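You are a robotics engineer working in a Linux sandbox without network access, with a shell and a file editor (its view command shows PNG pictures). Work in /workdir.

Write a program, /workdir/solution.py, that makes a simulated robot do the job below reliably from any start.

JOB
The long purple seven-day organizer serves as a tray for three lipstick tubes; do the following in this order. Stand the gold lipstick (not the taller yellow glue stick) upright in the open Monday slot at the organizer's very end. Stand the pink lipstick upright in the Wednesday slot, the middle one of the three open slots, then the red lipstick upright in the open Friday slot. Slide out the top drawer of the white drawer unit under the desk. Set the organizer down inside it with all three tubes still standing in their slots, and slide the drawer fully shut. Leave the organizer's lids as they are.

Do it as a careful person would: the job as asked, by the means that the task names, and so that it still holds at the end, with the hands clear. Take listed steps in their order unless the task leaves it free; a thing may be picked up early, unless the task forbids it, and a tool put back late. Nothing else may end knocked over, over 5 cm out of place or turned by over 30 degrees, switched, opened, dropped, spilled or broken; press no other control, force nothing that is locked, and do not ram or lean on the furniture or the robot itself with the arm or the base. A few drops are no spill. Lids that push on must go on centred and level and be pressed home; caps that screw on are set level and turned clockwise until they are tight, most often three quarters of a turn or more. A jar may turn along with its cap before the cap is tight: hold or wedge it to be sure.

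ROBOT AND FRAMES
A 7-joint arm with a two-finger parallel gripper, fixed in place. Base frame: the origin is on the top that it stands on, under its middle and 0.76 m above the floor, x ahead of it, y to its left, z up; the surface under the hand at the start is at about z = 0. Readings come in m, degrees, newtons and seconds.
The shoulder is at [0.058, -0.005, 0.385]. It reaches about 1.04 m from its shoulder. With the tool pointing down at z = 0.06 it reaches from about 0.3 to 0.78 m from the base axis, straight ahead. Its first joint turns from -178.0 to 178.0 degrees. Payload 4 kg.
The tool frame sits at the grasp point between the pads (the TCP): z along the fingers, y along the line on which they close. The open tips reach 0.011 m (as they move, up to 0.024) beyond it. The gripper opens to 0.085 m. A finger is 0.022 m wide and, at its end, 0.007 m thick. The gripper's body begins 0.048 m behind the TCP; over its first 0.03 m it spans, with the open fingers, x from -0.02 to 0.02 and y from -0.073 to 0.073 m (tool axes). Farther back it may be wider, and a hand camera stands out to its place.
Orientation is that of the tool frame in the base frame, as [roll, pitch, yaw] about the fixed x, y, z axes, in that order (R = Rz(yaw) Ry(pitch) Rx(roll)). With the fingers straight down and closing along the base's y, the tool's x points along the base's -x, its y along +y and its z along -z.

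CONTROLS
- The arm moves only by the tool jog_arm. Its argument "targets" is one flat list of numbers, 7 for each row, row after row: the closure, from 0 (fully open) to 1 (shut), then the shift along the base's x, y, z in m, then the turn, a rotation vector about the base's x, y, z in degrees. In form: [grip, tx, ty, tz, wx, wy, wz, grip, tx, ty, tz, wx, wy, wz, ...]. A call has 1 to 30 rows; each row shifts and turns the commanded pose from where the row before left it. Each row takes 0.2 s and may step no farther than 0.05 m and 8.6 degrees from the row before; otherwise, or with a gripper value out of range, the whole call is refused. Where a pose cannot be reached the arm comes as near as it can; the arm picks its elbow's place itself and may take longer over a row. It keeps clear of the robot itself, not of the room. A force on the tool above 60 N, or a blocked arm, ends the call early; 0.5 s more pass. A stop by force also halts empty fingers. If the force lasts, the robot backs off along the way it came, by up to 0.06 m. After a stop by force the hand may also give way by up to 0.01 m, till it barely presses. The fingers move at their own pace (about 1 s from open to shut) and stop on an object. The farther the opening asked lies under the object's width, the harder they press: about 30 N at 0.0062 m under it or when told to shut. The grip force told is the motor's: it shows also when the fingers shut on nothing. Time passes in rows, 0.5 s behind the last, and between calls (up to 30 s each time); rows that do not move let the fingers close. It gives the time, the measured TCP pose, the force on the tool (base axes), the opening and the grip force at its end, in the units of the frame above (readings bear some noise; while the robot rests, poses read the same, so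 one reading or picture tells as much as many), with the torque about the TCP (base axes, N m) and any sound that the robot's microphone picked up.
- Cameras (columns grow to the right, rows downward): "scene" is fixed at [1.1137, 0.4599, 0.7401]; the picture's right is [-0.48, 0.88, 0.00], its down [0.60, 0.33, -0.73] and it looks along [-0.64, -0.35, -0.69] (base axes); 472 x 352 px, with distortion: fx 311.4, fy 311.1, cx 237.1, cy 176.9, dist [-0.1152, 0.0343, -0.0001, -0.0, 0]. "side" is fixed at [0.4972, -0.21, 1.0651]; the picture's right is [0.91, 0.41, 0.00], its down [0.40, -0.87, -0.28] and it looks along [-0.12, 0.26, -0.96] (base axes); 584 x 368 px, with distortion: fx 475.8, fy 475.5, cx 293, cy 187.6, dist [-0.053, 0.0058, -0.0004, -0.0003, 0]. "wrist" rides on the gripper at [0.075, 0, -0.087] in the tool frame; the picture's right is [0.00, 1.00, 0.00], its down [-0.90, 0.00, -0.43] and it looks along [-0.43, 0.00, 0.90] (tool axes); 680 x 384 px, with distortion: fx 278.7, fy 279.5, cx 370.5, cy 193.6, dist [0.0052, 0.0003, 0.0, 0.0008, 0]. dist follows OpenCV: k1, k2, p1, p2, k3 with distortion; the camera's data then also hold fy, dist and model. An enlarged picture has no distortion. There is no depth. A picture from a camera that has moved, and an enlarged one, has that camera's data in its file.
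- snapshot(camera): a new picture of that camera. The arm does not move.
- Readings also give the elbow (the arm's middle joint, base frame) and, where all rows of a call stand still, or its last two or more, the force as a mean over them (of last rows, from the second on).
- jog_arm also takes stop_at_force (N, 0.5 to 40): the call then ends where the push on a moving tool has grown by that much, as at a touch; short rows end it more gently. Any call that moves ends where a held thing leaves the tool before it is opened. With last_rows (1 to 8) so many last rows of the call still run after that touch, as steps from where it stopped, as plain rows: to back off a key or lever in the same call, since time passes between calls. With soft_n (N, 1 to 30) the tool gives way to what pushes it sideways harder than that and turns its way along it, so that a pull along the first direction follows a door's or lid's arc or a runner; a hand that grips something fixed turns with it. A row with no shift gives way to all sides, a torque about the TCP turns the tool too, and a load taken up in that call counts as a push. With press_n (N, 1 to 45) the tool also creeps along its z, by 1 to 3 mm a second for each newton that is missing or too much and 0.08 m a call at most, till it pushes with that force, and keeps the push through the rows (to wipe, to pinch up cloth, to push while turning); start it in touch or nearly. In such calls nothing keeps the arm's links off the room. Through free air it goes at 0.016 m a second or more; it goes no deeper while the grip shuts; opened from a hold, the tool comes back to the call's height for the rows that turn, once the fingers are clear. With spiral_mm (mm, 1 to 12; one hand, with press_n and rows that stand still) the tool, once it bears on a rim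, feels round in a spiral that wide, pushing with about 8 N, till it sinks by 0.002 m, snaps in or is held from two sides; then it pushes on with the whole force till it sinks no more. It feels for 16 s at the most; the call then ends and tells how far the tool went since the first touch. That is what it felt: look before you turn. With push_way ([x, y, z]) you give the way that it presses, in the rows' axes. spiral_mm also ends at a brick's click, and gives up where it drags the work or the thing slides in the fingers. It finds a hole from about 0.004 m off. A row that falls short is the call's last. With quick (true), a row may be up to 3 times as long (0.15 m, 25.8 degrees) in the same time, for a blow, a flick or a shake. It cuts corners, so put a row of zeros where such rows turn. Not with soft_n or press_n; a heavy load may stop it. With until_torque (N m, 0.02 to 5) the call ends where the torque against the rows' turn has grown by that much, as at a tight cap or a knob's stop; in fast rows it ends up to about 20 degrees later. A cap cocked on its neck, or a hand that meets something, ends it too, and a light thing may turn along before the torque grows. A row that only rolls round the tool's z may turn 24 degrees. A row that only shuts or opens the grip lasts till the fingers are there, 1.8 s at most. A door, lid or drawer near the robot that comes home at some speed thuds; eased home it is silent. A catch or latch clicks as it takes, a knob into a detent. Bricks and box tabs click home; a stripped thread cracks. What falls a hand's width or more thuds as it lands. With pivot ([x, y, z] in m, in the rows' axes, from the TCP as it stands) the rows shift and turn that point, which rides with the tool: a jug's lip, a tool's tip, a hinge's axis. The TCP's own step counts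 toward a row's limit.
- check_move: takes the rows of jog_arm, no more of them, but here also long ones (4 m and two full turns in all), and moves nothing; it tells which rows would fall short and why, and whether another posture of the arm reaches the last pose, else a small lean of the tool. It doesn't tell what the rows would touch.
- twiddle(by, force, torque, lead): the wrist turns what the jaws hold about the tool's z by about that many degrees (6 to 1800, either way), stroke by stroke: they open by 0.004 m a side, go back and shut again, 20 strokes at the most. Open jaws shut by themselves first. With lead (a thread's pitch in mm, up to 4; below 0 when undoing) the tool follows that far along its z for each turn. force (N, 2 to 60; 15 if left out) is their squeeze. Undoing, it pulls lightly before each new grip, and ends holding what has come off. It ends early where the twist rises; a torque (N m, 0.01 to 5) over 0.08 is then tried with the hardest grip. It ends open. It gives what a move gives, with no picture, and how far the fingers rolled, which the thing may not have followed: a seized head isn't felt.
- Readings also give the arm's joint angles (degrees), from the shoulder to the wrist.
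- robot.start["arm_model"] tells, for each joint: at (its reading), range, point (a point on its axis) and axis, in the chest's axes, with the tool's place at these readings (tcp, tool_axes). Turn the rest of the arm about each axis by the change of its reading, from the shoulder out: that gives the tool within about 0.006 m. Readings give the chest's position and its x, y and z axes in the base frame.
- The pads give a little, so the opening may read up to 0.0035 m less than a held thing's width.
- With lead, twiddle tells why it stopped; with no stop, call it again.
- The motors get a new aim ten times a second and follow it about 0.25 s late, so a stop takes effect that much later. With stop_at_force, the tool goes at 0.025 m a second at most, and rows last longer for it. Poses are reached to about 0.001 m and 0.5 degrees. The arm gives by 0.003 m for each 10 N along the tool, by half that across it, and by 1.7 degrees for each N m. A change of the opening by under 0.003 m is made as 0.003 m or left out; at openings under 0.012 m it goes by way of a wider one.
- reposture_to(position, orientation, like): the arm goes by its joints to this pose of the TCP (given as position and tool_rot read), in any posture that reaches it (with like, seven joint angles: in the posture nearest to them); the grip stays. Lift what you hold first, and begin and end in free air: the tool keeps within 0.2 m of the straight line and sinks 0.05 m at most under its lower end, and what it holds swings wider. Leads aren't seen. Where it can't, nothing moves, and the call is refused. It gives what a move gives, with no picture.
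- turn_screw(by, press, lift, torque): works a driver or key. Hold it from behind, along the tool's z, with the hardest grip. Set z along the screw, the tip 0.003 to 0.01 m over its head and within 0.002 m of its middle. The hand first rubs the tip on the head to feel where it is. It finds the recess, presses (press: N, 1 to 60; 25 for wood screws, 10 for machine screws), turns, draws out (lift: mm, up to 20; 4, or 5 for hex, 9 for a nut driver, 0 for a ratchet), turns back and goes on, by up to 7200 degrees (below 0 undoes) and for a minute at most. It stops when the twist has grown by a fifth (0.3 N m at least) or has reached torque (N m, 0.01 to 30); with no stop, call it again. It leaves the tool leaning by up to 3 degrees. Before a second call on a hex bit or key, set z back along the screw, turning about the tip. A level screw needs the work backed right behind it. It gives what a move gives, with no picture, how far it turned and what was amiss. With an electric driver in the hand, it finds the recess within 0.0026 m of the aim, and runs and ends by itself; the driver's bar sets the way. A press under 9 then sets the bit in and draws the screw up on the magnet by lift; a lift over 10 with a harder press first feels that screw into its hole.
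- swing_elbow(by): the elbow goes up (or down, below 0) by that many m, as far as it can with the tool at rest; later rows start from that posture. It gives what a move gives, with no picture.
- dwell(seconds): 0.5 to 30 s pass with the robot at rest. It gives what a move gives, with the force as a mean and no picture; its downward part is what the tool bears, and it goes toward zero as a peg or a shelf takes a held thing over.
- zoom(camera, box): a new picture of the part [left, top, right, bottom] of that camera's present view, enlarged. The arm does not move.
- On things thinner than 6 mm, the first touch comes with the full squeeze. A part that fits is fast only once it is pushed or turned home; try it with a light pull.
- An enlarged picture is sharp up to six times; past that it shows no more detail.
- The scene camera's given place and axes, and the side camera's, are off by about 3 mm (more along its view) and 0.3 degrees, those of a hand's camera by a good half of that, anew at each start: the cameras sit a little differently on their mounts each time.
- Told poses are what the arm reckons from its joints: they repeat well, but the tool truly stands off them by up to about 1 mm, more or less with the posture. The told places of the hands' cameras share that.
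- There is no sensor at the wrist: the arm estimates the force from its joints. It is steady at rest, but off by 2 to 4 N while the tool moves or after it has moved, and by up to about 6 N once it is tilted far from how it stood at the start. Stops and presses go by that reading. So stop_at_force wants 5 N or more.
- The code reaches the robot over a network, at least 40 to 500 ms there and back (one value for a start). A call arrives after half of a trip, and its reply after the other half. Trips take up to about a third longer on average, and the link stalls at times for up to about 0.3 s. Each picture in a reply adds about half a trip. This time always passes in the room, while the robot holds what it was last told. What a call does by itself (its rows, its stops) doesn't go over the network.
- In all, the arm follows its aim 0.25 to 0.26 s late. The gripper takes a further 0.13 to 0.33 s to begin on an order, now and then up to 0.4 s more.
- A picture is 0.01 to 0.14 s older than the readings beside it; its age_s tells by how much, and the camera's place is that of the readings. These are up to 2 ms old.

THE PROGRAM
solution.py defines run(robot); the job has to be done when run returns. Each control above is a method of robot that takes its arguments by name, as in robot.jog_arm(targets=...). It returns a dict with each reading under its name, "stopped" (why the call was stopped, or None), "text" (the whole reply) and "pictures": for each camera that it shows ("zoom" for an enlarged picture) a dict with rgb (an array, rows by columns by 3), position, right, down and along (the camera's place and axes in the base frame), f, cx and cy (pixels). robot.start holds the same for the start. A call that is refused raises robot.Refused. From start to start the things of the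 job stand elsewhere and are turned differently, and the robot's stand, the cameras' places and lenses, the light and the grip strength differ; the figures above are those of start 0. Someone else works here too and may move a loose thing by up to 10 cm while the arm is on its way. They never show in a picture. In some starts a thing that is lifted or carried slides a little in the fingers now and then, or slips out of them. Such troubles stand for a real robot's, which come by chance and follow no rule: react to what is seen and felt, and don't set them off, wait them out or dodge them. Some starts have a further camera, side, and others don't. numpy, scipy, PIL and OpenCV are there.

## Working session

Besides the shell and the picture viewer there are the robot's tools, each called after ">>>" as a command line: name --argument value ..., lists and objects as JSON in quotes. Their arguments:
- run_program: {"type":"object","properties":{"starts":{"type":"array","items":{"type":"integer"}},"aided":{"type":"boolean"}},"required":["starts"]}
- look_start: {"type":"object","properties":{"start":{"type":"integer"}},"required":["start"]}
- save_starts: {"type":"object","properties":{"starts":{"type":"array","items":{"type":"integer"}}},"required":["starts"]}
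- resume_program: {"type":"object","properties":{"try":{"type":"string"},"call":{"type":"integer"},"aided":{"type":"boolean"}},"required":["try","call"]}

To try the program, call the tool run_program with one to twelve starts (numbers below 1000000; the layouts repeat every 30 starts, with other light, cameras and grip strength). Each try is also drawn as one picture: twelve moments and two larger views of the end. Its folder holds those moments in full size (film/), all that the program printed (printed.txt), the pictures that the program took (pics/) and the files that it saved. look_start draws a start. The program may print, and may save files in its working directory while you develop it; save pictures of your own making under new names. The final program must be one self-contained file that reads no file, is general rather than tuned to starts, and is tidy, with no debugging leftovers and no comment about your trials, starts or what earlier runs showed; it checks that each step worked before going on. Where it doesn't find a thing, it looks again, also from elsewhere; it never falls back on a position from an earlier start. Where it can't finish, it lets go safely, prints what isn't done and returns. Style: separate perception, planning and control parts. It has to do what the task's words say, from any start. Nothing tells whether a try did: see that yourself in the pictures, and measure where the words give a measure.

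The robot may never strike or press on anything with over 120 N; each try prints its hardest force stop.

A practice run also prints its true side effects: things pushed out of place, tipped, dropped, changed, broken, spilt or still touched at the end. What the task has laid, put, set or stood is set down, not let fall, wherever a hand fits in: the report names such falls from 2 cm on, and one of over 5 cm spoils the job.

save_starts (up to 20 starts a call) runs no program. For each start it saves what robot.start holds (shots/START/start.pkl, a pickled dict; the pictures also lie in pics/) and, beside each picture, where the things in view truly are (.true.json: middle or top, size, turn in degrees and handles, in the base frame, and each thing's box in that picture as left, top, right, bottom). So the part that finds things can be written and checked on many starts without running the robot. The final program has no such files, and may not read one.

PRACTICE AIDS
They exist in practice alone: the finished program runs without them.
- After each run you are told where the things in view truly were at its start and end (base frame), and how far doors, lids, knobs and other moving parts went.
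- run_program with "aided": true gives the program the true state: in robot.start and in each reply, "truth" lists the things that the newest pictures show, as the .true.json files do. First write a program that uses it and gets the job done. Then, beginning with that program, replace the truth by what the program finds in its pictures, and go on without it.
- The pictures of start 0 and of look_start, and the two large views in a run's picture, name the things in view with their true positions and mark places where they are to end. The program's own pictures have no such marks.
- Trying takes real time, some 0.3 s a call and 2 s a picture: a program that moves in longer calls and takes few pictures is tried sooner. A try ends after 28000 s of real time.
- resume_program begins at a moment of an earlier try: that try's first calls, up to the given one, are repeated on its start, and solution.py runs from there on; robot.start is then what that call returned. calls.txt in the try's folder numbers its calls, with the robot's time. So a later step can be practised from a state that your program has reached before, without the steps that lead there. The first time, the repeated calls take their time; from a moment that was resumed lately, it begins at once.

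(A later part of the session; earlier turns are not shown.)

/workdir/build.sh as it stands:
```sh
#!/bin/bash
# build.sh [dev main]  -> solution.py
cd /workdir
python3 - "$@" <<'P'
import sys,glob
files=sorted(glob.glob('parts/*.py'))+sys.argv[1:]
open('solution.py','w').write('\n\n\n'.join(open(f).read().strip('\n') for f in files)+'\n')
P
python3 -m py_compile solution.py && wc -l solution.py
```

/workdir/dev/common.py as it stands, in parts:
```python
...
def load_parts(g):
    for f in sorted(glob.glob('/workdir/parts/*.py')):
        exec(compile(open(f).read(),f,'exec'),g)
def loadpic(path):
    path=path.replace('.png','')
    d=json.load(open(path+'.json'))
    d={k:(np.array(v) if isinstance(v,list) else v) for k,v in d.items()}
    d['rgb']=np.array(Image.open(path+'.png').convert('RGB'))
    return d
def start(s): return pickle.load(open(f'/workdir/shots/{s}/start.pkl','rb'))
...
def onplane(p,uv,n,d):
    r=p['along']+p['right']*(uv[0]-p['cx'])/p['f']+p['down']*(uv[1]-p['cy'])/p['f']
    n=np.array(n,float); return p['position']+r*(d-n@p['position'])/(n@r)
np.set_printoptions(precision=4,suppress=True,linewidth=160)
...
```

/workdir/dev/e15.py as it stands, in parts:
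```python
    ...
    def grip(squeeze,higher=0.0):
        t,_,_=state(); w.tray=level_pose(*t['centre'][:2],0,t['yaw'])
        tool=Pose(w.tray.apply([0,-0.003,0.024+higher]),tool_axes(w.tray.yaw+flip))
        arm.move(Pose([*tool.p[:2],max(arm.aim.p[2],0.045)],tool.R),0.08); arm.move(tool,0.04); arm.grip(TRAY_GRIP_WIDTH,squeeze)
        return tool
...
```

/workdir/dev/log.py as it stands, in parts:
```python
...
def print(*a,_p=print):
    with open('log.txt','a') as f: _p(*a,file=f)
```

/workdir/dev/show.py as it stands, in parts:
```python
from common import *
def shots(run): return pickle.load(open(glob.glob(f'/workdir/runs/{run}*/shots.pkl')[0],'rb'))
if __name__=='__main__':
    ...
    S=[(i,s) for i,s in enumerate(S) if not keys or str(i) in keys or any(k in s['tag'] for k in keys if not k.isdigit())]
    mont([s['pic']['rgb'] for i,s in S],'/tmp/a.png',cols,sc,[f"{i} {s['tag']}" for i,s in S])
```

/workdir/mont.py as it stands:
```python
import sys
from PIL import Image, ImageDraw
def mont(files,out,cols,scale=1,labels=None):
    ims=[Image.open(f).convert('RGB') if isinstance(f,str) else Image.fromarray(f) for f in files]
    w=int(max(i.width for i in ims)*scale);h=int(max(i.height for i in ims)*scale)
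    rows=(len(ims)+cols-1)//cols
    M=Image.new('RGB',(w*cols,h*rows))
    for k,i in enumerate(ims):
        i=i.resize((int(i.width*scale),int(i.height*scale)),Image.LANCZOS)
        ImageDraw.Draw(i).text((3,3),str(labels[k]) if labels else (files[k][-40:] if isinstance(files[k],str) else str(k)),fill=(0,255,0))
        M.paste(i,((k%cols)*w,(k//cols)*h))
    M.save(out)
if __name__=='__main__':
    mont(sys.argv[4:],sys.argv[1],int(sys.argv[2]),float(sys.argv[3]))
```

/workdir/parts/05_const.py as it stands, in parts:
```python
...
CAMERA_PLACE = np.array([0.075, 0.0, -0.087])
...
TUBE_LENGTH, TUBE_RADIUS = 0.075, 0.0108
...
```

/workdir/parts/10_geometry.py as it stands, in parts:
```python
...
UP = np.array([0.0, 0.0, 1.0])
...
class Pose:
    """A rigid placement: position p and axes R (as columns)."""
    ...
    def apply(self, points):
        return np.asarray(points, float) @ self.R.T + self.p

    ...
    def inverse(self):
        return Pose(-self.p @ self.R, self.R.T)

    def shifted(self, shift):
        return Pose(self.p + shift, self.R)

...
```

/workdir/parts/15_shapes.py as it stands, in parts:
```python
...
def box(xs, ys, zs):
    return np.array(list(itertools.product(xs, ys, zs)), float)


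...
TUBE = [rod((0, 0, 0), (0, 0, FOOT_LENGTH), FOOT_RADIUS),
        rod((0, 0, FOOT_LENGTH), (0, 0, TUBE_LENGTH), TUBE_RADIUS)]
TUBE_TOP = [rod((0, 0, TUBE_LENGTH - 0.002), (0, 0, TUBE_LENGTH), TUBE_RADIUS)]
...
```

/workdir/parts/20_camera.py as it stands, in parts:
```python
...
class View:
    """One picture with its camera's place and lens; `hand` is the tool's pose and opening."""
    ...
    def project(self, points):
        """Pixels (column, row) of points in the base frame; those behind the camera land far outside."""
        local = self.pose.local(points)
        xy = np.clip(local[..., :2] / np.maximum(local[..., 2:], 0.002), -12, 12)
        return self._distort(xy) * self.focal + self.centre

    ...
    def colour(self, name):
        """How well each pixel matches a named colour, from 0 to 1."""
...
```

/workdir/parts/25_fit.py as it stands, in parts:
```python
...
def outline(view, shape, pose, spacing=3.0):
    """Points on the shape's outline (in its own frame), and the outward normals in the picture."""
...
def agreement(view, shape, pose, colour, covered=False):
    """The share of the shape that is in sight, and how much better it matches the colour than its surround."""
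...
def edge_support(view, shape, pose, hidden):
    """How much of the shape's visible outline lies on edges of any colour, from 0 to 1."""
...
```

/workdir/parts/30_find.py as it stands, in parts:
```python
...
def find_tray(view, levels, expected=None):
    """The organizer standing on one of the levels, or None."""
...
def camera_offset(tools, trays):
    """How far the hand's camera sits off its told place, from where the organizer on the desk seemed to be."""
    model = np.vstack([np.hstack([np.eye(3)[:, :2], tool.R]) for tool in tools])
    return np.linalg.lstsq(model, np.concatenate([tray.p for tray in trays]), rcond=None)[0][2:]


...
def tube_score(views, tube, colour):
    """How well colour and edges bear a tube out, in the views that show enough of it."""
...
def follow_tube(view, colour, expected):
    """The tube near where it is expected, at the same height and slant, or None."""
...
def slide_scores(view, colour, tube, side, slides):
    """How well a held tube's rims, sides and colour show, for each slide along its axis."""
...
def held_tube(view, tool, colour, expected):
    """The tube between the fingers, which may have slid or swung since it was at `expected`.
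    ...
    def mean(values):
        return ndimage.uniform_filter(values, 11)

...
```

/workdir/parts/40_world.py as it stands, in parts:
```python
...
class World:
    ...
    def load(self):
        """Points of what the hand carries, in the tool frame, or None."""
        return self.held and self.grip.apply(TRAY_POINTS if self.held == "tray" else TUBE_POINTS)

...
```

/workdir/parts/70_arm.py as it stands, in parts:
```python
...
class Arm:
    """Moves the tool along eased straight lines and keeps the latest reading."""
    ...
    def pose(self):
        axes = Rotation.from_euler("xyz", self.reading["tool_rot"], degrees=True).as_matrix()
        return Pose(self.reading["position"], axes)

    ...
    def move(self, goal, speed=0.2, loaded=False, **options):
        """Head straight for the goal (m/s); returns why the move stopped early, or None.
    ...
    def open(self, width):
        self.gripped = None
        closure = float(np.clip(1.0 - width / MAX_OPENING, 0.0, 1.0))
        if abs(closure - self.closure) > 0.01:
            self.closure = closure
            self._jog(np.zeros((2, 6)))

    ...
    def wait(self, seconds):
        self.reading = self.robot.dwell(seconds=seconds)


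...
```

```bash
cd /workdir && cat > dev/r1.py <<'P'
from common import *
load_parts(globals())
CAM=np.column_stack([[0,1,0],[-0.9023,0,-0.4311],[-0.4311,0,0.9023]])
def hv(path,opening):
    p=loadpic(path); v=View(p); R=v.pose.R@CAM.T; tool=Pose(v.pose.p-R@CAMERA_PLACE,R)
    return View(p,(tool,opening)),tool
if __name__=='__main__':
    d='/workdir/runs/063_start1514/pics/'
    v,tool=hv(d+'080_wrist',0.0212)
    exp=Pose(tool.p-0.058*UP); t=held_tube(v,tool,'pink',exp); grip=tool.inverse()@t; print('grip',grip.p,grip.tilt)
    v,tool=hv(d+'084_wrist',0.0212); rest=tool@grip; print('rest',rest.p, 'held there',(tool.inverse()@held_tube(v,tool,'pink',rest)).p)
    v,tool=hv(d+'089_wrist',0.0344)
    for n,t in [('rest',rest)]+[(w,(tool@grip).shifted(w*(0.0344/2-TUBE_RADIUS)*tool.R[:,1])) for w in(-1,1)]:
        print(n,tube_score([v],t,'pink'),agreement(v,TUBE,t,'pink',covered=v.colour('purple')>0.5),edge_support(v,TUBE,t,v.fingers),edge_support(v,TUBE_TOP,t,v.fingers))
    v,tool=hv(d+'096_wrist',0.0212)
    t=held_tube(v,tool,'pink',tool@grip); g=tool.inverse()@t; print('096',g.p,g.tilt)
    sl=np.arange(-0.04,0.0201,0.001); print(slide_scores(v,'pink',tool@grip,tool.R[:,1],sl).round(2))
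P
cd dev && python3 r1.py
```

```text
grip [ 0.0148 -0.0002  0.0353] 151.5554081244748
rest [0.6384 0.0628 0.0281] held there [ 0.0148 -0.0002  0.0353]
rest 0.42880613 (np.float64(0.8357329842931938), np.float32(0.478276)) 0.35460132360458374 0.19622966647148132
-1 0.20077583 (np.float64(0.846255154423329), np.float32(0.10189283)) 0.34910035133361816 0.42982232570648193
1 -0.015036337 (np.float64(0.7761822801112529), np.float32(-0.1536637)) 0.19290471076965332 0.28189894556999207
096 [ 0.0155 -0.0002  0.0349] 150.05551020531215
[0.35 0.28 0.24 0.27 0.3  0.33 0.33 0.32 0.25 0.25 0.31 0.3  0.28 0.31 0.28 0.3  0.3  0.28 0.28 0.29 0.28 0.25 0.28 0.23 0.24 0.3  0.31 0.31 0.29 0.27 0.32
 0.37 0.37 0.36 0.37 0.31 0.31 0.27 0.31 0.39 0.52 0.13 0.17 0.18 0.17 0.18 0.16 0.12 0.17 0.17 0.16 0.15 0.14 0.13 0.15 0.16 0.16 0.17 0.15 0.16 0.18]
```

```bash
cd /workdir && cat > dev/r1.py <<'P'
from common import *
load_parts(globals())
CAM=np.column_stack([[0,1,0],[-0.9023,0,-0.4311],[-0.4311,0,0.9023]])
def hv(path,opening,off=np.zeros(3)):
    p=loadpic(path); v=View(p); R=v.pose.R@CAM.T; tool=Pose(v.pose.p-R@CAMERA_PLACE,R)
    return View(dict(p,position=p['position']-R@off),(tool,opening)),tool
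def calib(a,b):
    vs=[hv(x,0.02) for x in (a,b)]
    return camera_offset([t for v,t in vs],[find_tray(v,[0.0]) for v,t in vs])
def draw(v,items,box=(270,130,470,350),k=3):
    im=cv2.resize(v.rgb.astype(np.uint8),None,fx=k,fy=k,interpolation=cv2.INTER_CUBIC)
    for pose,col in items:
        for sh in (TUBE,TUBE_TOP):
            pts,_=outline(v,sh,pose,2.0)
            for u in v.project(pose.apply(pts)): cv2.circle(im,tuple(((u+0.5)*k-0.5).round().astype(int)),1,col,-1)
    return im[box[1]*k:box[3]*k,box[0]*k:box[2]*k]
if __name__=='__main__':
    d='/workdir/runs/063_start1514/pics/'
    off=calib(d+'022_wrist',d+'025_wrist'); print(off)
    v,tool=hv(d+'073_wrist',0.0212,off); grip=tool.inverse()@Pose(tool.p-0.058*UP); ims=[]
    for n in ('073','078','080'):
        v,tool=hv(d+n+'_wrist',0.0212,off); e=tool@grip
        t=held_tube(v,tool,'pink',e); grip=tool.inverse()@t; print(n,'grip',grip.p,grip.tilt); ims.append(draw(v,[(e,(0,255,0)),(t,(0,0,255))]))
    v,tool=hv(d+'084_wrist',0.0212,off); rest=tool@grip; print('rest',rest.p)
    ims.append(draw(v,[(rest,(0,255,0))]))
    v,tool=hv(d+'089_wrist',0.0344,off)
    H=[('rest',rest)]+[(w,(tool@grip).shifted(w*(0.0344/2-TUBE_RADIUS)*tool.R[:,1])) for w in(-1,1)]
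    for n,t in H:
        print(n,tube_score([v],t,'pink'),agreement(v,TUBE,t,'pink',covered=v.colour('purple')>0.5),edge_support(v,TUBE,t,v.fingers),edge_support(v,TUBE_TOP,t,v.fingers))
    ims.append(draw(v,[(H[0][1],(0,255,0)),(H[1][1],(0,0,255))]))
    v,tool=hv(d+'096_wrist',0.0212,off)
    t=held_tube(v,tool,'pink',tool@grip); g=tool.inverse()@t; print('096',g.p,g.tilt); ims.append(draw(v,[(tool@grip,(0,255,0)),(t,(0,0,255))]))
    sl=np.arange(-0.04,0.0201,0.001); print(slide_scores(v,'pink',tool@grip,tool.R[:,1],sl).round(2))
    Image.fromarray(np.vstack([np.hstack(ims[:3]),np.hstack(ims[3:])])).resize((1350,990)).save('/tmp/a.png')
P
cd dev && python3 r1.py
```

```text
[0.0001 0.0025 0.0003]
073 grip [ 0.     -0.0002  0.06  ] 179.79080521234582
078 grip [ 0.     -0.0002  0.06  ] 179.79080371165836
080 grip [ 0.     -0.0002  0.06  ] 179.790802210959
rest [0.6344 0.077  0.0033]
rest 0.42090935 (np.float64(0.7437244600116755), np.float32(0.5191089)) 0.27361002564430237 0.17790961265563965
-1 0.541697 (np.float64(0.86209216279852), np.float32(0.51045763)) 0.5885561108589172 0.19724620878696442
1 0.10554267 (np.float64(0.6253957673721047), np.float32(0.022992432)) 0.22936801612377167 0.2559375762939453
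096 [-0.0018 -0.0003  0.081 ] 178.52933999918753
[0.11 0.11 0.12 0.12 0.12 0.13 0.13 0.13 0.14 0.16 0.17 0.17 0.17 0.22 0.31 0.36 0.37 0.35 0.37 0.39 0.36 0.34 0.33 0.35 0.35 0.35 0.35 0.37 0.38 0.35 0.33
 0.3  0.32 0.33 0.32 0.31 0.3  0.29 0.27 0.26 0.23 0.21 0.19 0.18 0.19 0.18 0.19 0.19 0.2  0.23 0.21 0.26 0.29 0.29 0.29 0.24 0.23 0.24 0.27 0.26 0.24]
```

View /tmp/a.png

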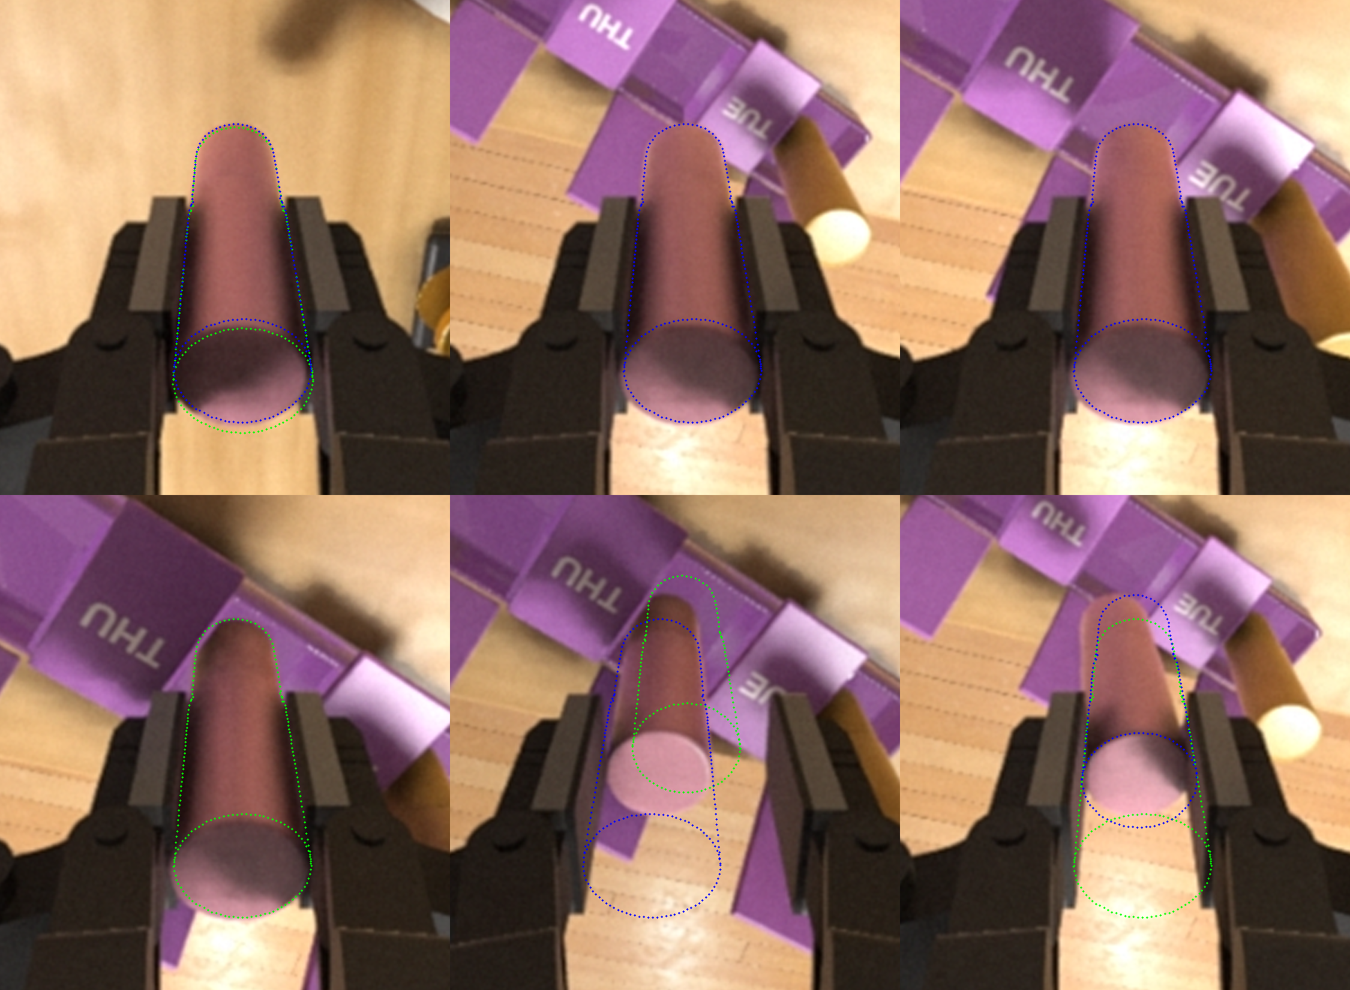

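```bash
cd /workdir && n=$(grep -n "tube_clings.*True" runs/018_start0/log.txt | cut -d: -f1); sed -n "$((n-16)),$((n+30))p" runs/018_start0/log.txt | cut -c1-230; ls runs/018_start0; cat runs/018_start0/printed.txt; for d in runs/0[3-6]*_start*; do python3 - $d <<'P'
import sys
L=[l.split() for l in open(sys.argv[1]+'/calls.txt')]
s=''.join({'jog_arm':'j','snapshot':'s','check_move':'c'}.get(l[-1],'x') for l in L)
import re
m=[x.start() for x in re.finditer('sjjsjjjsjjc',s)]
if m: print(sys.argv[1],m)
P
done 2>/dev/null
```

```text
  PIC 102  TRUE lips[0.419, -0.097, 0.011]y79.0t90 lips[0.55, -0.06, 0.033]y0.0t0 lips[0.37, 0.04, 0.033]y0.0t0 pill[0.61, 0.072, 0.01]y24.0t0 k top drawer=0.0
    find_tube ['gold'] ([450.0, -103.2, 10.8] y0.0 t90.0) 0.2s
551 take_tube<seat_tube 3 [0.4054, -0.0944, 0.0769] [-180, 0, -11] F [-2, 0, 1] w 0.0504 0 [-17, 43, -3, 124, 8, 13, -4] 
554 take_tube<seat_tube 13 [0.4054, -0.0933, 0.0261] [-180, 0, -11] F [-1, 0, 0] w 0.0504 0 [-16, 51, -1, 124, 8, 5, -4] 
557 take_tube<seat_tube 2 [0.4053, -0.0932, 0.0261] [-180, 0, -11] F [-1, 0, 0] w 0.0212 29 [-16, 51, -1, 124, 8, 5, -4] 
559 take_tube<seat_tube 6 [0.4051, -0.0942, 0.0663] [-180, 0, -11] F [0, 1, -1] w 0.0212 29 [-17, 45, -2, 124, 8, 11, -4] 
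  PIC 103  TRUE lips[0.419, -0.097, 0.051]y80.0t90 lips[0.55, -0.06, 0.033]y0.0t0 lips[0.37, 0.04, 0.033]y0.0t0 pill[0.61, 0.072, 0.01]y24.0t0 k top drawer=0.0
    held_tube ['gold'] ([452.0, -103.5, 46.2] y168.8 t84.3) 0.1s
561 set_tube_aside<seat_tube 5 [0.3629, -0.0617, 0.0687] [-180, -6, -11] F [-1, 0, 0] w 0.0212 29 [-11, 43, 1, 139, 6, -8, -6] 
  PIC 104  TRUE lips[0.378, -0.065, 0.055]y47.0t96 lips[0.55, -0.06, 0.033]y0.0t0 lips[0.37, 0.04, 0.033]y0.0t0 pill[0.61, 0.072, 0.01]y24.0t0 k top drawer=0.0
    held_tube ['gold'] ([411.5, -71.4, 53.6] y10.6 t90.2) 0.1s
566 set_tube_aside<seat_tube 23 [0.3632, -0.061, 0.0279] [-180, -6, -11] F [-2, 1, 1] w 0.0212 29 [-10, 52, 2, 138, 6, -15, -6] ['stopped in row 20: the force on the tool changed by as much as was ask']
567 release_tube<set_tube_aside 2 [0.3634, -0.0614, 0.0281] [180, -6, -11] F [-2, 1, 1] w 0.0344 0 [-10, 52, 2, 138, 6, -16, -6] 
569 release_tube<set_tube_aside 4 [0.3633, -0.0617, 0.0244] [180, -6, -11] F [-2, 0, 1] w 0.034 0 [-10, 52, 2, 138, 6, -16, -6] 
571 release_tube<set_tube_aside 7 [0.3637, -0.0614, 0.0591] [180, -6, -11] F [-3, 1, 1] w 0.0344 0 [-10, 45, 2, 139, 6, -10, -6] 
  PIC 105  TRUE lips[0.38, -0.059, 0.011]y-101.0t90 lips[0.55, -0.06, 0.033]y0.0t0 lips[0.37, 0.04, 0.033]y0.0t0 pill[0.61, 0.072, 0.01]y24.0t0 k top drawer=0.0
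    tube_clings ['gold'] True 0.0s
573 release_tube<set_tube_aside 2 [0.3637, -0.0614, 0.059] [180, -6, -11] F [-3, 1, 1] w 0.0132 0 [-10, 45, 2, 139, 6, -10, -6] 
## Trouble: the fingers closed to 0.013 m instead of 0.022 m
576 let_go<recover 2 [0.3637, -0.0614, 0.0589] [180, -6, -11] F [-3, 1, 1] w 0.0372 0 [-10, 45, 2, 139, 6, -10, -6] 
579 let_go<recover 11 [0.3637, -0.0611, 0.1604] [180, -6, -11] F [-1, 1, 2] w 0.0372 0 [-13, 25, -2, 137, 6, 12, -5] 
581 straighten<recover 7 [0.3633, -0.0613, 0.35] [-180, -6, -12] F [-1, -1, -1] w 0.0372 0 [-17, 0, -5, 118, 0, 56, 0] 
583 straighten<recover 6 [0.4929, -0.0829, 0.3495] [180, -6, -11] F [-3, 0, -1] w 0.0372 0 [-14, 17, -5, 98, 2, 59, -2] 
584 REPOSTURE [0.494, -0.083, 0.35] [-13, 21, -2, 91, 1, 68, 0] None
587 look_at<inspect_tray 10 [0.6043, 0.0811, 0.3505] [-180, 0, -66] F [-2, 0, 1] w 0.0372 0 [13, 35, 8, 67, -5, 78, -71] 
589 look_at<inspect_tray 7 [0.6043, 0.0804, 0.1509] [-180, 0, -66] F [0, -1, 0] w 0.0372 0 [12, 48, 7, 83, -7, 49, -69] 
  PIC 106  TRUE lips[0.38, -0.059, 0.011]y-101.0t90 lips[0.55, -0.06, 0.033]y0.0t0 lips[0.37, 0.04, 0.033]y0.0t0 pill[0.61, 0.072, 0.01]y24.0t0 k top drawer=0.0 thursday lid=-0.0
    find_tray  ([609.2, 72.3, -0.4] y24.1 t0.0) 0.5s
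    tube_in_slot ['gold'] None 0.1s
591 survey 2 [0.6042, 0.0807, 0.1516] [-180, 0, -66] F [0, -1, 0] w 0.02 0 [12, 48, 7, 83, -7, 49, -69] 
593 straighten<survey 7 [0.6047, 0.0809, 0.3514] [-180, 0, -66] F [-1, -1, 1] w 0.0204 0 [13, 35, 9, 67, -6, 78, -70] 
595 straighten<survey 5 [0.4947, 0.0659, 0.3488] [-180, 0, -66] F [0, 0, -1] w 0.02 0 [15, 21, 9, 92, -4, 68, -70] 
599 REPOSTURE [0.496, 0.065, 0.351] [8, 21, 0, 91, 0, 68, -1] None
600 survey 5 [0.5175, 0.1627, 0.3495] [180, -20, 7] F [-1, -1, 1] w 0.02 0 [22, 15, -1, 104, 9, 42, -22] 
602 survey 2 [0.5173, 0.1618, 0.3427] [-180, -20, 7] F [-3, -1, 1] w 0.02 0 [22, 15, -1, 105, 8, 41, -21] 
  PIC 107  TRUE lips[0.38, -0.059, 0.011]y-101.0t90 lips[0.55, -0.06, 0.033]y0.0t0 lips[0.37, 0.04, 0.033]y0.0t0 pill[0.61, 0.072, 0.01]y24.0t0 k top drawer=0.0 thursday lid=-0.0
604 survey 8 [0.5205, -0.0398, 0.3428] [180, -20, 7] F [-1, 1, 1] w 0.02 0 [-8, 12, 0, 109, -8, 40, 20] 
  PIC 108  TRUE lips[0.38, -0.059, 0.011]y-101.0t90 lips[0.55, -0.06, 0.033]y0.0t0 lips[0.37, 0.04, 0.033]y0.0t0 pill[0.61, 0.072, 0.01]y24.0t0 k top drawer=0.0 thursday lid=-0.0
607 survey 8 [0.3306, 0.0397, 0.343] [180, -20, 7] F [-2, 1, 1] w 0.02 0 [-1, -14, -8, 134, -3, 40, 2] 
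  PIC 109  TRUE lips[0.38, -0.059, 0.011]y-101.0t90 lips[0.55, -0.06, 0.033]y0.0t0 lips[0.37, 0.04, 0.033]y0.0t0 pill[0.61, 0.072, 0.01]y24.0t0 k top drawer=0.0
    find_tray  ([608.3, 71.5, -0.9] y24.1 t0.0) 0.3s
    find_tube ['gold'] ([410.2, -66.8, 10.8] y0.0 t90.0) 0.5s
    find_tube ['pink'] ([547.9, -60.1, -0.0] y0.0 t0.0) 0.5s
    find_tube ['red'] ([368.4, 39.5, -0.0] y0.0 t0.0) 0.4s
    find_clutter  n=5536 0.1s
611 look_at<inspect_tube 6 [0.3641, -0.063, 0.3429] [-180, 0, 21] F [-1, 0, 0] w 0.02 0 [-5, 5, 8, 114, -1, 61, 34] 
613 look_at<inspect_tube 8 [0.3638, -0.0624, 0.1342] [180, 0, 21] F [1, 0, 1] w 0.02 0 [-9, 31, 4, 132, -6, 17, 39] 
calls.txt
film.png
log.txt
printed.txt
solution.py
FAULT (('take_tube', 'gold', 3), 'drop', 0, 30, -0.015)
Trouble: the fingers have lost what they held
Trouble: the fingers closed to 0.013 m instead of 0.022 m
Not done: standing the gold tube in its slot, standing the pink tube in its slot, standing the red tube in its slot, putting the organizer in the drawer, shutting the drawer on it.
UNUSED [(('take_tray', 'tray', 3), 'drop')]
runs/063_start1514 [64]
```

```bash
cd /workdir && cat > dev/e16.py <<'P'
def run(robot):
    arm=Arm(robot)
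    def show(tag):
        r=robot.snapshot(camera='wrist')
        T=[t for t in r['truth'] if t['name'] in('lipstick','lipstick cap','pill organizer') and t['centre'][0]>0.6]
        print(tag,round(arm.reading['time'],1),arm.pose.p.round(4),arm.width,' | '.join(f"{t['name'][-3:]}{t['centre']}t{t['tilt']}" for t in T))
    show('start')
    for s in (1,3):
        arm.wait(s); show('wait')
    for k in range(4):
        arm.move(arm.aim.shifted(0.008*UP),0.01); show('up')
P
./build.sh dev/e16.py
```

```text
1815 solution.py
```

>>> resume_program --try "063_start1514" --call 71 --aided true

```text
start 1514: the program ran to its end; ended at 130 s after 13 calls; force stops 0; side effects: none; picture: runs/064_start1514/film.png
truly, at the start (base frame, m): lipstick middle [0.44, -0.05, 0.033], turned 0.0 degrees; pill organizer Monday cell top [0.574, 0.099, 0.004], turned -20.0 degrees; lipstick middle [0.6, -0.06, 0.033], turned 0.0 degrees; pill organizer Wednesday cell top [0.633, 0.078, 0.004], turned -20.0 degrees; lipstick middle [0.42, 0.04, 0.033], turned 0.0 degrees; pill organizer Friday cell top [0.691, 0.058, 0.004], turned -20.0 degrees; desk top drawer middle [0.715, -0.13, -0.171], slid to 0.0 (shut 0.0, open 0.447); pill organizer middle [0.662, 0.068, 0.01], turned -20.0 degrees; pill organizer monday lid middle [0.586, 0.131, 0.039], turned to 125.0 degrees (shut 0.0, open 125.0); lipstick cap middle [0.42, 0.04, 0.052], turned 0.0 degrees
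truly, at the end (base frame, m): lipstick middle [0.578, 0.1, 0.037], turned 75.0 degrees; pill organizer Monday cell top [0.574, 0.099, 0.004], turned -20.0 degrees; lipstick middle [0.638, 0.083, 0.037], turned -76.0 degrees; pill organizer Wednesday cell top [0.633, 0.078, 0.004], turned -20.0 degrees; lipstick middle [0.42, 0.04, 0.033], turned 0.0 degrees; pill organizer Friday cell top [0.691, 0.058, 0.004], turned -20.0 degrees; desk top drawer middle [0.715, -0.13, -0.171], slid to 0.0 (shut 0.0, open 0.447); pill organizer middle [0.662, 0.068, 0.01], turned -20.0 degrees; lipstick cap middle [0.638, 0.083, 0.056], turned -76.0 degrees; lipstick cap middle [0.578, 0.1, 0.056], turned 75.0 degrees; pill organizer wednesday lid middle [0.644, 0.11, 0.039], turned to 125.0 degrees (shut 0.0, open 125.0); pill organizer thursday lid middle [0.661, 0.065, 0.022], turned to -0.0 degrees (shut 0.0, open 125.0); pill organizer tuesday lid middle [0.603, 0.086, 0.022], turned to -0.0 degrees (shut 0.0, open 125.0); pill organizer friday lid middle [0.703, 0.09, 0.039], turned to 125.0 degrees (shut 0.0, open 125.0); pill organizer monday lid middle [0.586, 0.131, 0.039], turned to 125.0 degrees (shut 0.0, open 125.0); pill organizer saturday lid middle [0.72, 0.044, 0.022], turned to -0.0 degrees (shut 0.0, open 125.0)
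truly, parts that move: desk top drawer slides from 0 (shut) to 447 (open) mm: 0 at the start, 0 to 0 on the way, 0 at the end; pill organizer monday lid turns from 0 (shut) to 125 (open) degrees: 125 at the start, 125 to 125 on the way, 125 at the end; pill organizer wednesday lid turns from 0 (shut) to 125 (open) degrees: 125 at the start, 125 to 125 on the way, 125 at the end; pill organizer tuesday lid turns from 0 (shut) to 125 (open) degrees: -0 at the start, -0 to -0 on the way, -0 at the end; pill organizer friday lid turns from 0 (shut) to 125 (open) degrees: 125 at the start, 125 to 125 on the way, 125 at the end; pill organizer thursday lid turns from 0 (shut) to 125 (open) degrees: -0 at the start, -0 to -0 on the way, -0 at the end; pill organizer saturday lid turns from 0 (shut) to 125 (open) degrees: -0 at the start, -0 to -0 on the way, -0 at the end; seal embosser lever turns from 0 (shut) to 7 (open) degrees: -0 at the start, -0 to -0 on the way, -0 at the end
start 115.4 [0.634  0.0774 0.093 ] 0.0346 ick[0.638, 0.083, 0.037]t0 | zer[0.662, 0.068, 0.01]t0 | cap[0.638, 0.083, 0.056]t0
wait 117.2 [0.6339 0.0774 0.0929] 0.0346 ick[0.638, 0.083, 0.037]t0 | zer[0.662, 0.068, 0.01]t0 | cap[0.638, 0.083, 0.056]t0
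wait 121.1 [0.6339 0.0774 0.0929] 0.0346 ick[0.638, 0.083, 0.037]t0 | zer[0.662, 0.068, 0.01]t0 | cap[0.638, 0.083, 0.056]t0
up 123.3 [0.634  0.0778 0.1015] 0.0346 ick[0.638, 0.083, 0.037]t0 | zer[0.662, 0.068, 0.01]t0 | cap[0.638, 0.083, 0.056]t0
up 125.6 [0.6336 0.0778 0.1097] 0.0346 ick[0.638, 0.083, 0.037]t0 | zer[0.662, 0.068, 0.01]t0 | cap[0.638, 0.083, 0.056]t0
up 127.8 [0.6343 0.0775 0.117 ] 0.0346 ick[0.638, 0.083, 0.037]t0 | zer[0.662, 0.068, 0.01]t0 | cap[0.638, 0.083, 0.056]t0
up 130.1 [0.634  0.0775 0.1254] 0.0346 ick[0.638, 0.083, 0.037]t0 | zer[0.662, 0.068, 0.01]t0 | cap[0.638, 0.083, 0.056]t0
```

```bash
cd /workdir/dev && cat > r2.py <<'P'
from r1 import *
d='/workdir/runs/063_start1514/pics/'; off=np.array([0.0001,0.0025,0.0003])
v,tool=hv(d+'089_wrist',0.0344,off); T=Pose([0.638,0.083,0.004])
f=sorted(glob.glob('/workdir/runs/064_start1514/pics/*_wrist.png'))[1]
v2,tool2=hv(f,0.0344,off)
print(tube_score([v],T,'pink'),edge_support(v,TUBE_TOP,T,v.fingers),np.abs(v.rgb-v2.rgb).mean())
Image.fromarray(np.hstack([draw(x,[(T,(0,255,0))],(300,150,430,300)) for x in (v,v2)])).save('/tmp/a.png')
P
python3 r2.py
```

```text
0.9348844 0.891501247882843 18.817276
```

View /tmp/a.png

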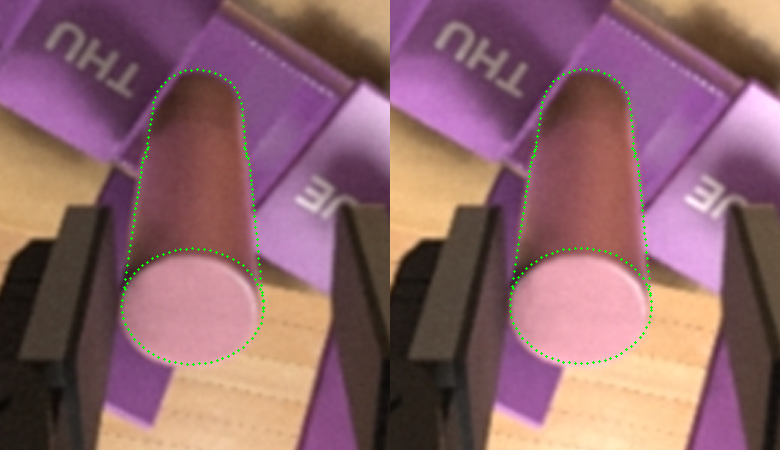

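```bash
cd /workdir/dev && cat show.py | head -20; cat > r3.py <<'P'
from r1 import *
import re
def cases():
    for f in sorted(glob.glob('/workdir/runs/*/shots.pkl')):
        try: log=open(f.replace('shots.pkl','log.txt')).read()
        except: continue
        m=re.findall(r"PIC (\d+).*\n\s+tube_clings \['(\w+)'\]",log)
        if not m: continue
        S=pickle.load(open(f,'rb'))
        for i,c in m:
            s=S[int(i)]; tool=Pose(s['p'],s['R'])
            if 'insert' not in s['tag'] or tool.tilt<178: continue
            p=dict(s['pic']); p['rgb']=cv2.imdecode(p['png'],1) if 'png' in p else p['rgb']; p['position']=p['position']-tool.R@s['off']
            yield f.split('/')[-2]+':'+i,p,(tool.p,tool.R),s['width'],c
    p=loadpic('/workdir/runs/063_start1514/pics/089_wrist'); v,tool=hv('/workdir/runs/063_start1514/pics/089_wrist',0.0344)
    p['position']=p['position']-tool.R@[0.0001,0.0025,0.0003]
    yield '1514',p,(tool.p,tool.R),0.0344,'pink'
C=list(cases()); pickle.dump(C,open('/tmp/rel.pkl','wb')); out=[]
for n,p,t,w,c in C:
    tool=Pose(*t); v=View(p,(tool,w)); rest=Pose([*tool.p[:2],0.004 if tool.p[2]>0 else -0.202])
    sc=[]
    for e in (rest,rest.shifted(0.031*UP)):
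        t=follow_tube(v,c,e); sc.append(tube_score([v],t,c) if t else 0)
    out.append((round(float(sc[0]-sc[1]),2),round(float(sc[0]),2),round(float(sc[1]),2),n,c))
print(len(out)); out.sort(); print(*out[:8],sep='\n'); print('max hanging',sorted(o[2] for o in out)[-6:],'min rest',sorted(o[1] for o in out)[:6],'median rest',np.median([o[1] for o in out]))
P
time python3 r3.py
```

```text
from common import *
def shots(run): return pickle.load(open(glob.glob(f'/workdir/runs/{run}*/shots.pkl')[0],'rb'))
if __name__=='__main__':
    S=shots(sys.argv[1]); cols=int(sys.argv[2]); sc=float(sys.argv[3]); keys=sys.argv[4:]
    S=[(i,s) for i,s in enumerate(S) if not keys or str(i) in keys or any(k in s['tag'] for k in keys if not k.isdigit())]
    mont([s['pic']['rgb'] for i,s in S],'/tmp/a.png',cols,sc,[f"{i} {s['tag']}" for i,s in S])
132
(0.0, 0.0, 0.0, '020_start3066:10', 'gold')
(0.0, 0.0, 0.0, '030_start316:10', 'gold')
(0.0, 0.0, 0.0, '030_start322:10', 'gold')
(0.12, 0.91, 0.79, '029_start27:29', 'pink')
(0.14, 0.87, 0.73, '026_start15:14', 'gold')
(0.14, 0.89, 0.75, '037_start30081:10', 'gold')
(0.14, 0.94, 0.8, '028_start27:17', 'pink')
(0.15, 0.91, 0.76, '025_start13:17', 'pink')
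max hanging [0.78, 0.79, 0.79, 0.8, 0.8, 0.81] min rest [0.0, 0.0, 0.0, 0.55, 0.57, 0.57] median rest 0.91
real	0m41.852s
user	0m39.473s
sys	0m1.744s
```

```bash
cd /workdir && grep -L "tube_clings" runs/0[0-2]*/solution.py | sed 's/runs\///; s/_start.*//' | uniq | tr '\n' ' '; echo; for d in runs/010* runs/011* runs/012* runs/013* runs/014* runs/015*; do echo $d $(head -c 200 $d/printed.txt | tr '\n' '|'); done | cut -c1-170
```

```text
003 004 005 006 007 008 009 010 011 012 013 014 015 
runs/010_start1
runs/010_start14
runs/010_start17
runs/010_start21
runs/010_start23
runs/010_start25
runs/010_start6
runs/010_start8
runs/012_start1 Trouble: the red tube is not standing in its slot|Trouble: the hand did not get to [0.108 0.468 0.343]: it fell short|Trouble: the hand did not get to [0.
runs/012_start21 Trouble: the hand did not get to [0.395 0.456 0.153]: it fell short|Trouble: the hand did not get to [0.396 0.457 0.153]: it fell short|Trouble: the hand
runs/012_start3 Trouble: the gold tube does not go into its slot|The job is done.|
runs/012_start6 The job is done.|
runs/013_start1 open [0.7546 0.0818 0.0618] 0.034 0.2 [[0.634, 0.111, 0.037, 0], [0.693, 0.096, 0.037, 0], [0.749, 0.084, 0.038, 2], [0.723, 0.089, 0.01, 0]]|up8 [0.754 0
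runs/014_start1 open [0.7545 0.0817 0.0617] 0.034 0.1 [-0.3, 1.2, 0.9] [[0.749, 0.084, 0.038, 75.0, 2], [0.723, 0.089, 0.01, -13.0, 0]]| up [0.7543 0.0816 0.068 ] 0.034 0
runs/015_start1 0.003 21.2/19 21.2/19 21.2/19 21.2/19 21.2/19 21.2/20 21.2/19 21.2/19 21.2/19 21.2/19 21.2/19 21.2/19 21.2/19 21.2/20 21.2/19 21.2/19 21.2/19 21.2/19 21.2
```

```bash
cd /workdir && cut -c1-150 runs/013_start1/printed.txt | sed 's/\[0.634.*0.037, 0\], \[0.7\([45]\)/[0.7\1/' | head -8; echo; cut -c1-110 runs/014_start1/printed.txt | head -14; head -3 runs/013_start1/calls.txt; wc -l runs/013_start1/calls.txt; tail -22 runs/013_start1/solution.py; python3 - <<'P'
L=[l.split() for l in open('/workdir/runs/012_start1/calls.txt')][:110]
print(''.join({'jog_arm':'j','snapshot':'s','check_move':'c'}.get(l[-1],'x') for l in L))
P
```

```text
open [0.7546 0.0818 0.0618] 0.034 0.2 [[0.749, 0.084, 0.038, 2], [0.723, 0.089, 0.01, 0]]
up8 [0.754  0.0818 0.0699] 0.034 0.0 [[0.749, 0.084, 0.046, 2], [0.723, 0.089, 0.01, 0]]
wider [0.754  0.0818 0.0696] 0.044 0.0 [[0.747, 0.084, 0.048, 6], [0.723, 0.089, 0.01, 0]]
up38 [0.7544 0.0821 0.1   ] 0.044 0.0 [[0.743, 0.085, 0.078, 1], [0.723, 0.089, 0.01, 0]]

open [0.7545 0.0817 0.0617] 0.034 0.1 [-0.3, 1.2, 0.9] [[0.749, 0.084, 0.038, 75.0, 2], [0.723, 0.089, 0.01, -
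   up [0.7543 0.0816 0.068 ] 0.034 0.1 [0.0, 1.6, -1.2] [[0.749, 0.084, 0.044, 75.0, 2], [0.723, 0.089, 0.01, 
pressed [0.7549 0.0816 0.0594] 0.034 0.0 [0.4, 1.5, 1.3] [[0.75, 0.084, 0.037, 75.0, 0], [0.723, 0.089, 0.01, 
after press [0.7548 0.0818 0.0618] 0.034 0.1 [0.4, 0.8, -0.1] [[0.75, 0.084, 0.037, 75.0, 0], [0.723, 0.089, 0
   up [0.7549 0.0817 0.0679] 0.034 0.0 [0.4, 1.7, -1.0] [[0.75, 0.084, 0.037, 75.0, 0], [0.723, 0.089, 0.01, -
1 4.5 s jog_arm
2 6.8 s jog_arm
3 7.3 s snapshot
97 runs/013_start1/calls.txt
            print(f"Trouble: {trouble}")
            troubles, upset = troubles + 1, True
        if job.done:
            print("The job is done.")
            return
        if troubles > 10:
            break
    job.let_go()
    print(f"Not done: {job.undone()}.")


def run(robot):
    import pickle
    arm=Arm(robot); eye=Eye(robot,arm); shots=[]
    def snap(tag):
        r=robot.snapshot(camera='wrist'); T=[t['centre']+[t['tilt']] for t in r['truth'] if t['name'] in('lipstick','pill organizer')]
        print(tag,arm.pose.p,arm.width,arm.reading['finger_force'],T)
    arm.closure=1-0.0096/0.085
    arm.open(0.034); snap('open')
    arm.move(arm.aim.shifted(0.008*UP),0.03); snap('up8')
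    arm.open(0.044); snap('wider')
    arm.move(arm.aim.shifted(0.03*UP),0.03); snap('up38')
jjsjjsjsjssscjjscjscjjjsjjjjscjjsjsjjsjjcjjscjjjsjjjjscjjsjsjjsjjcjjscjjjsjjjjscjjjsjsjjsjjcjjsxjcjsjjjsjsjssj
```

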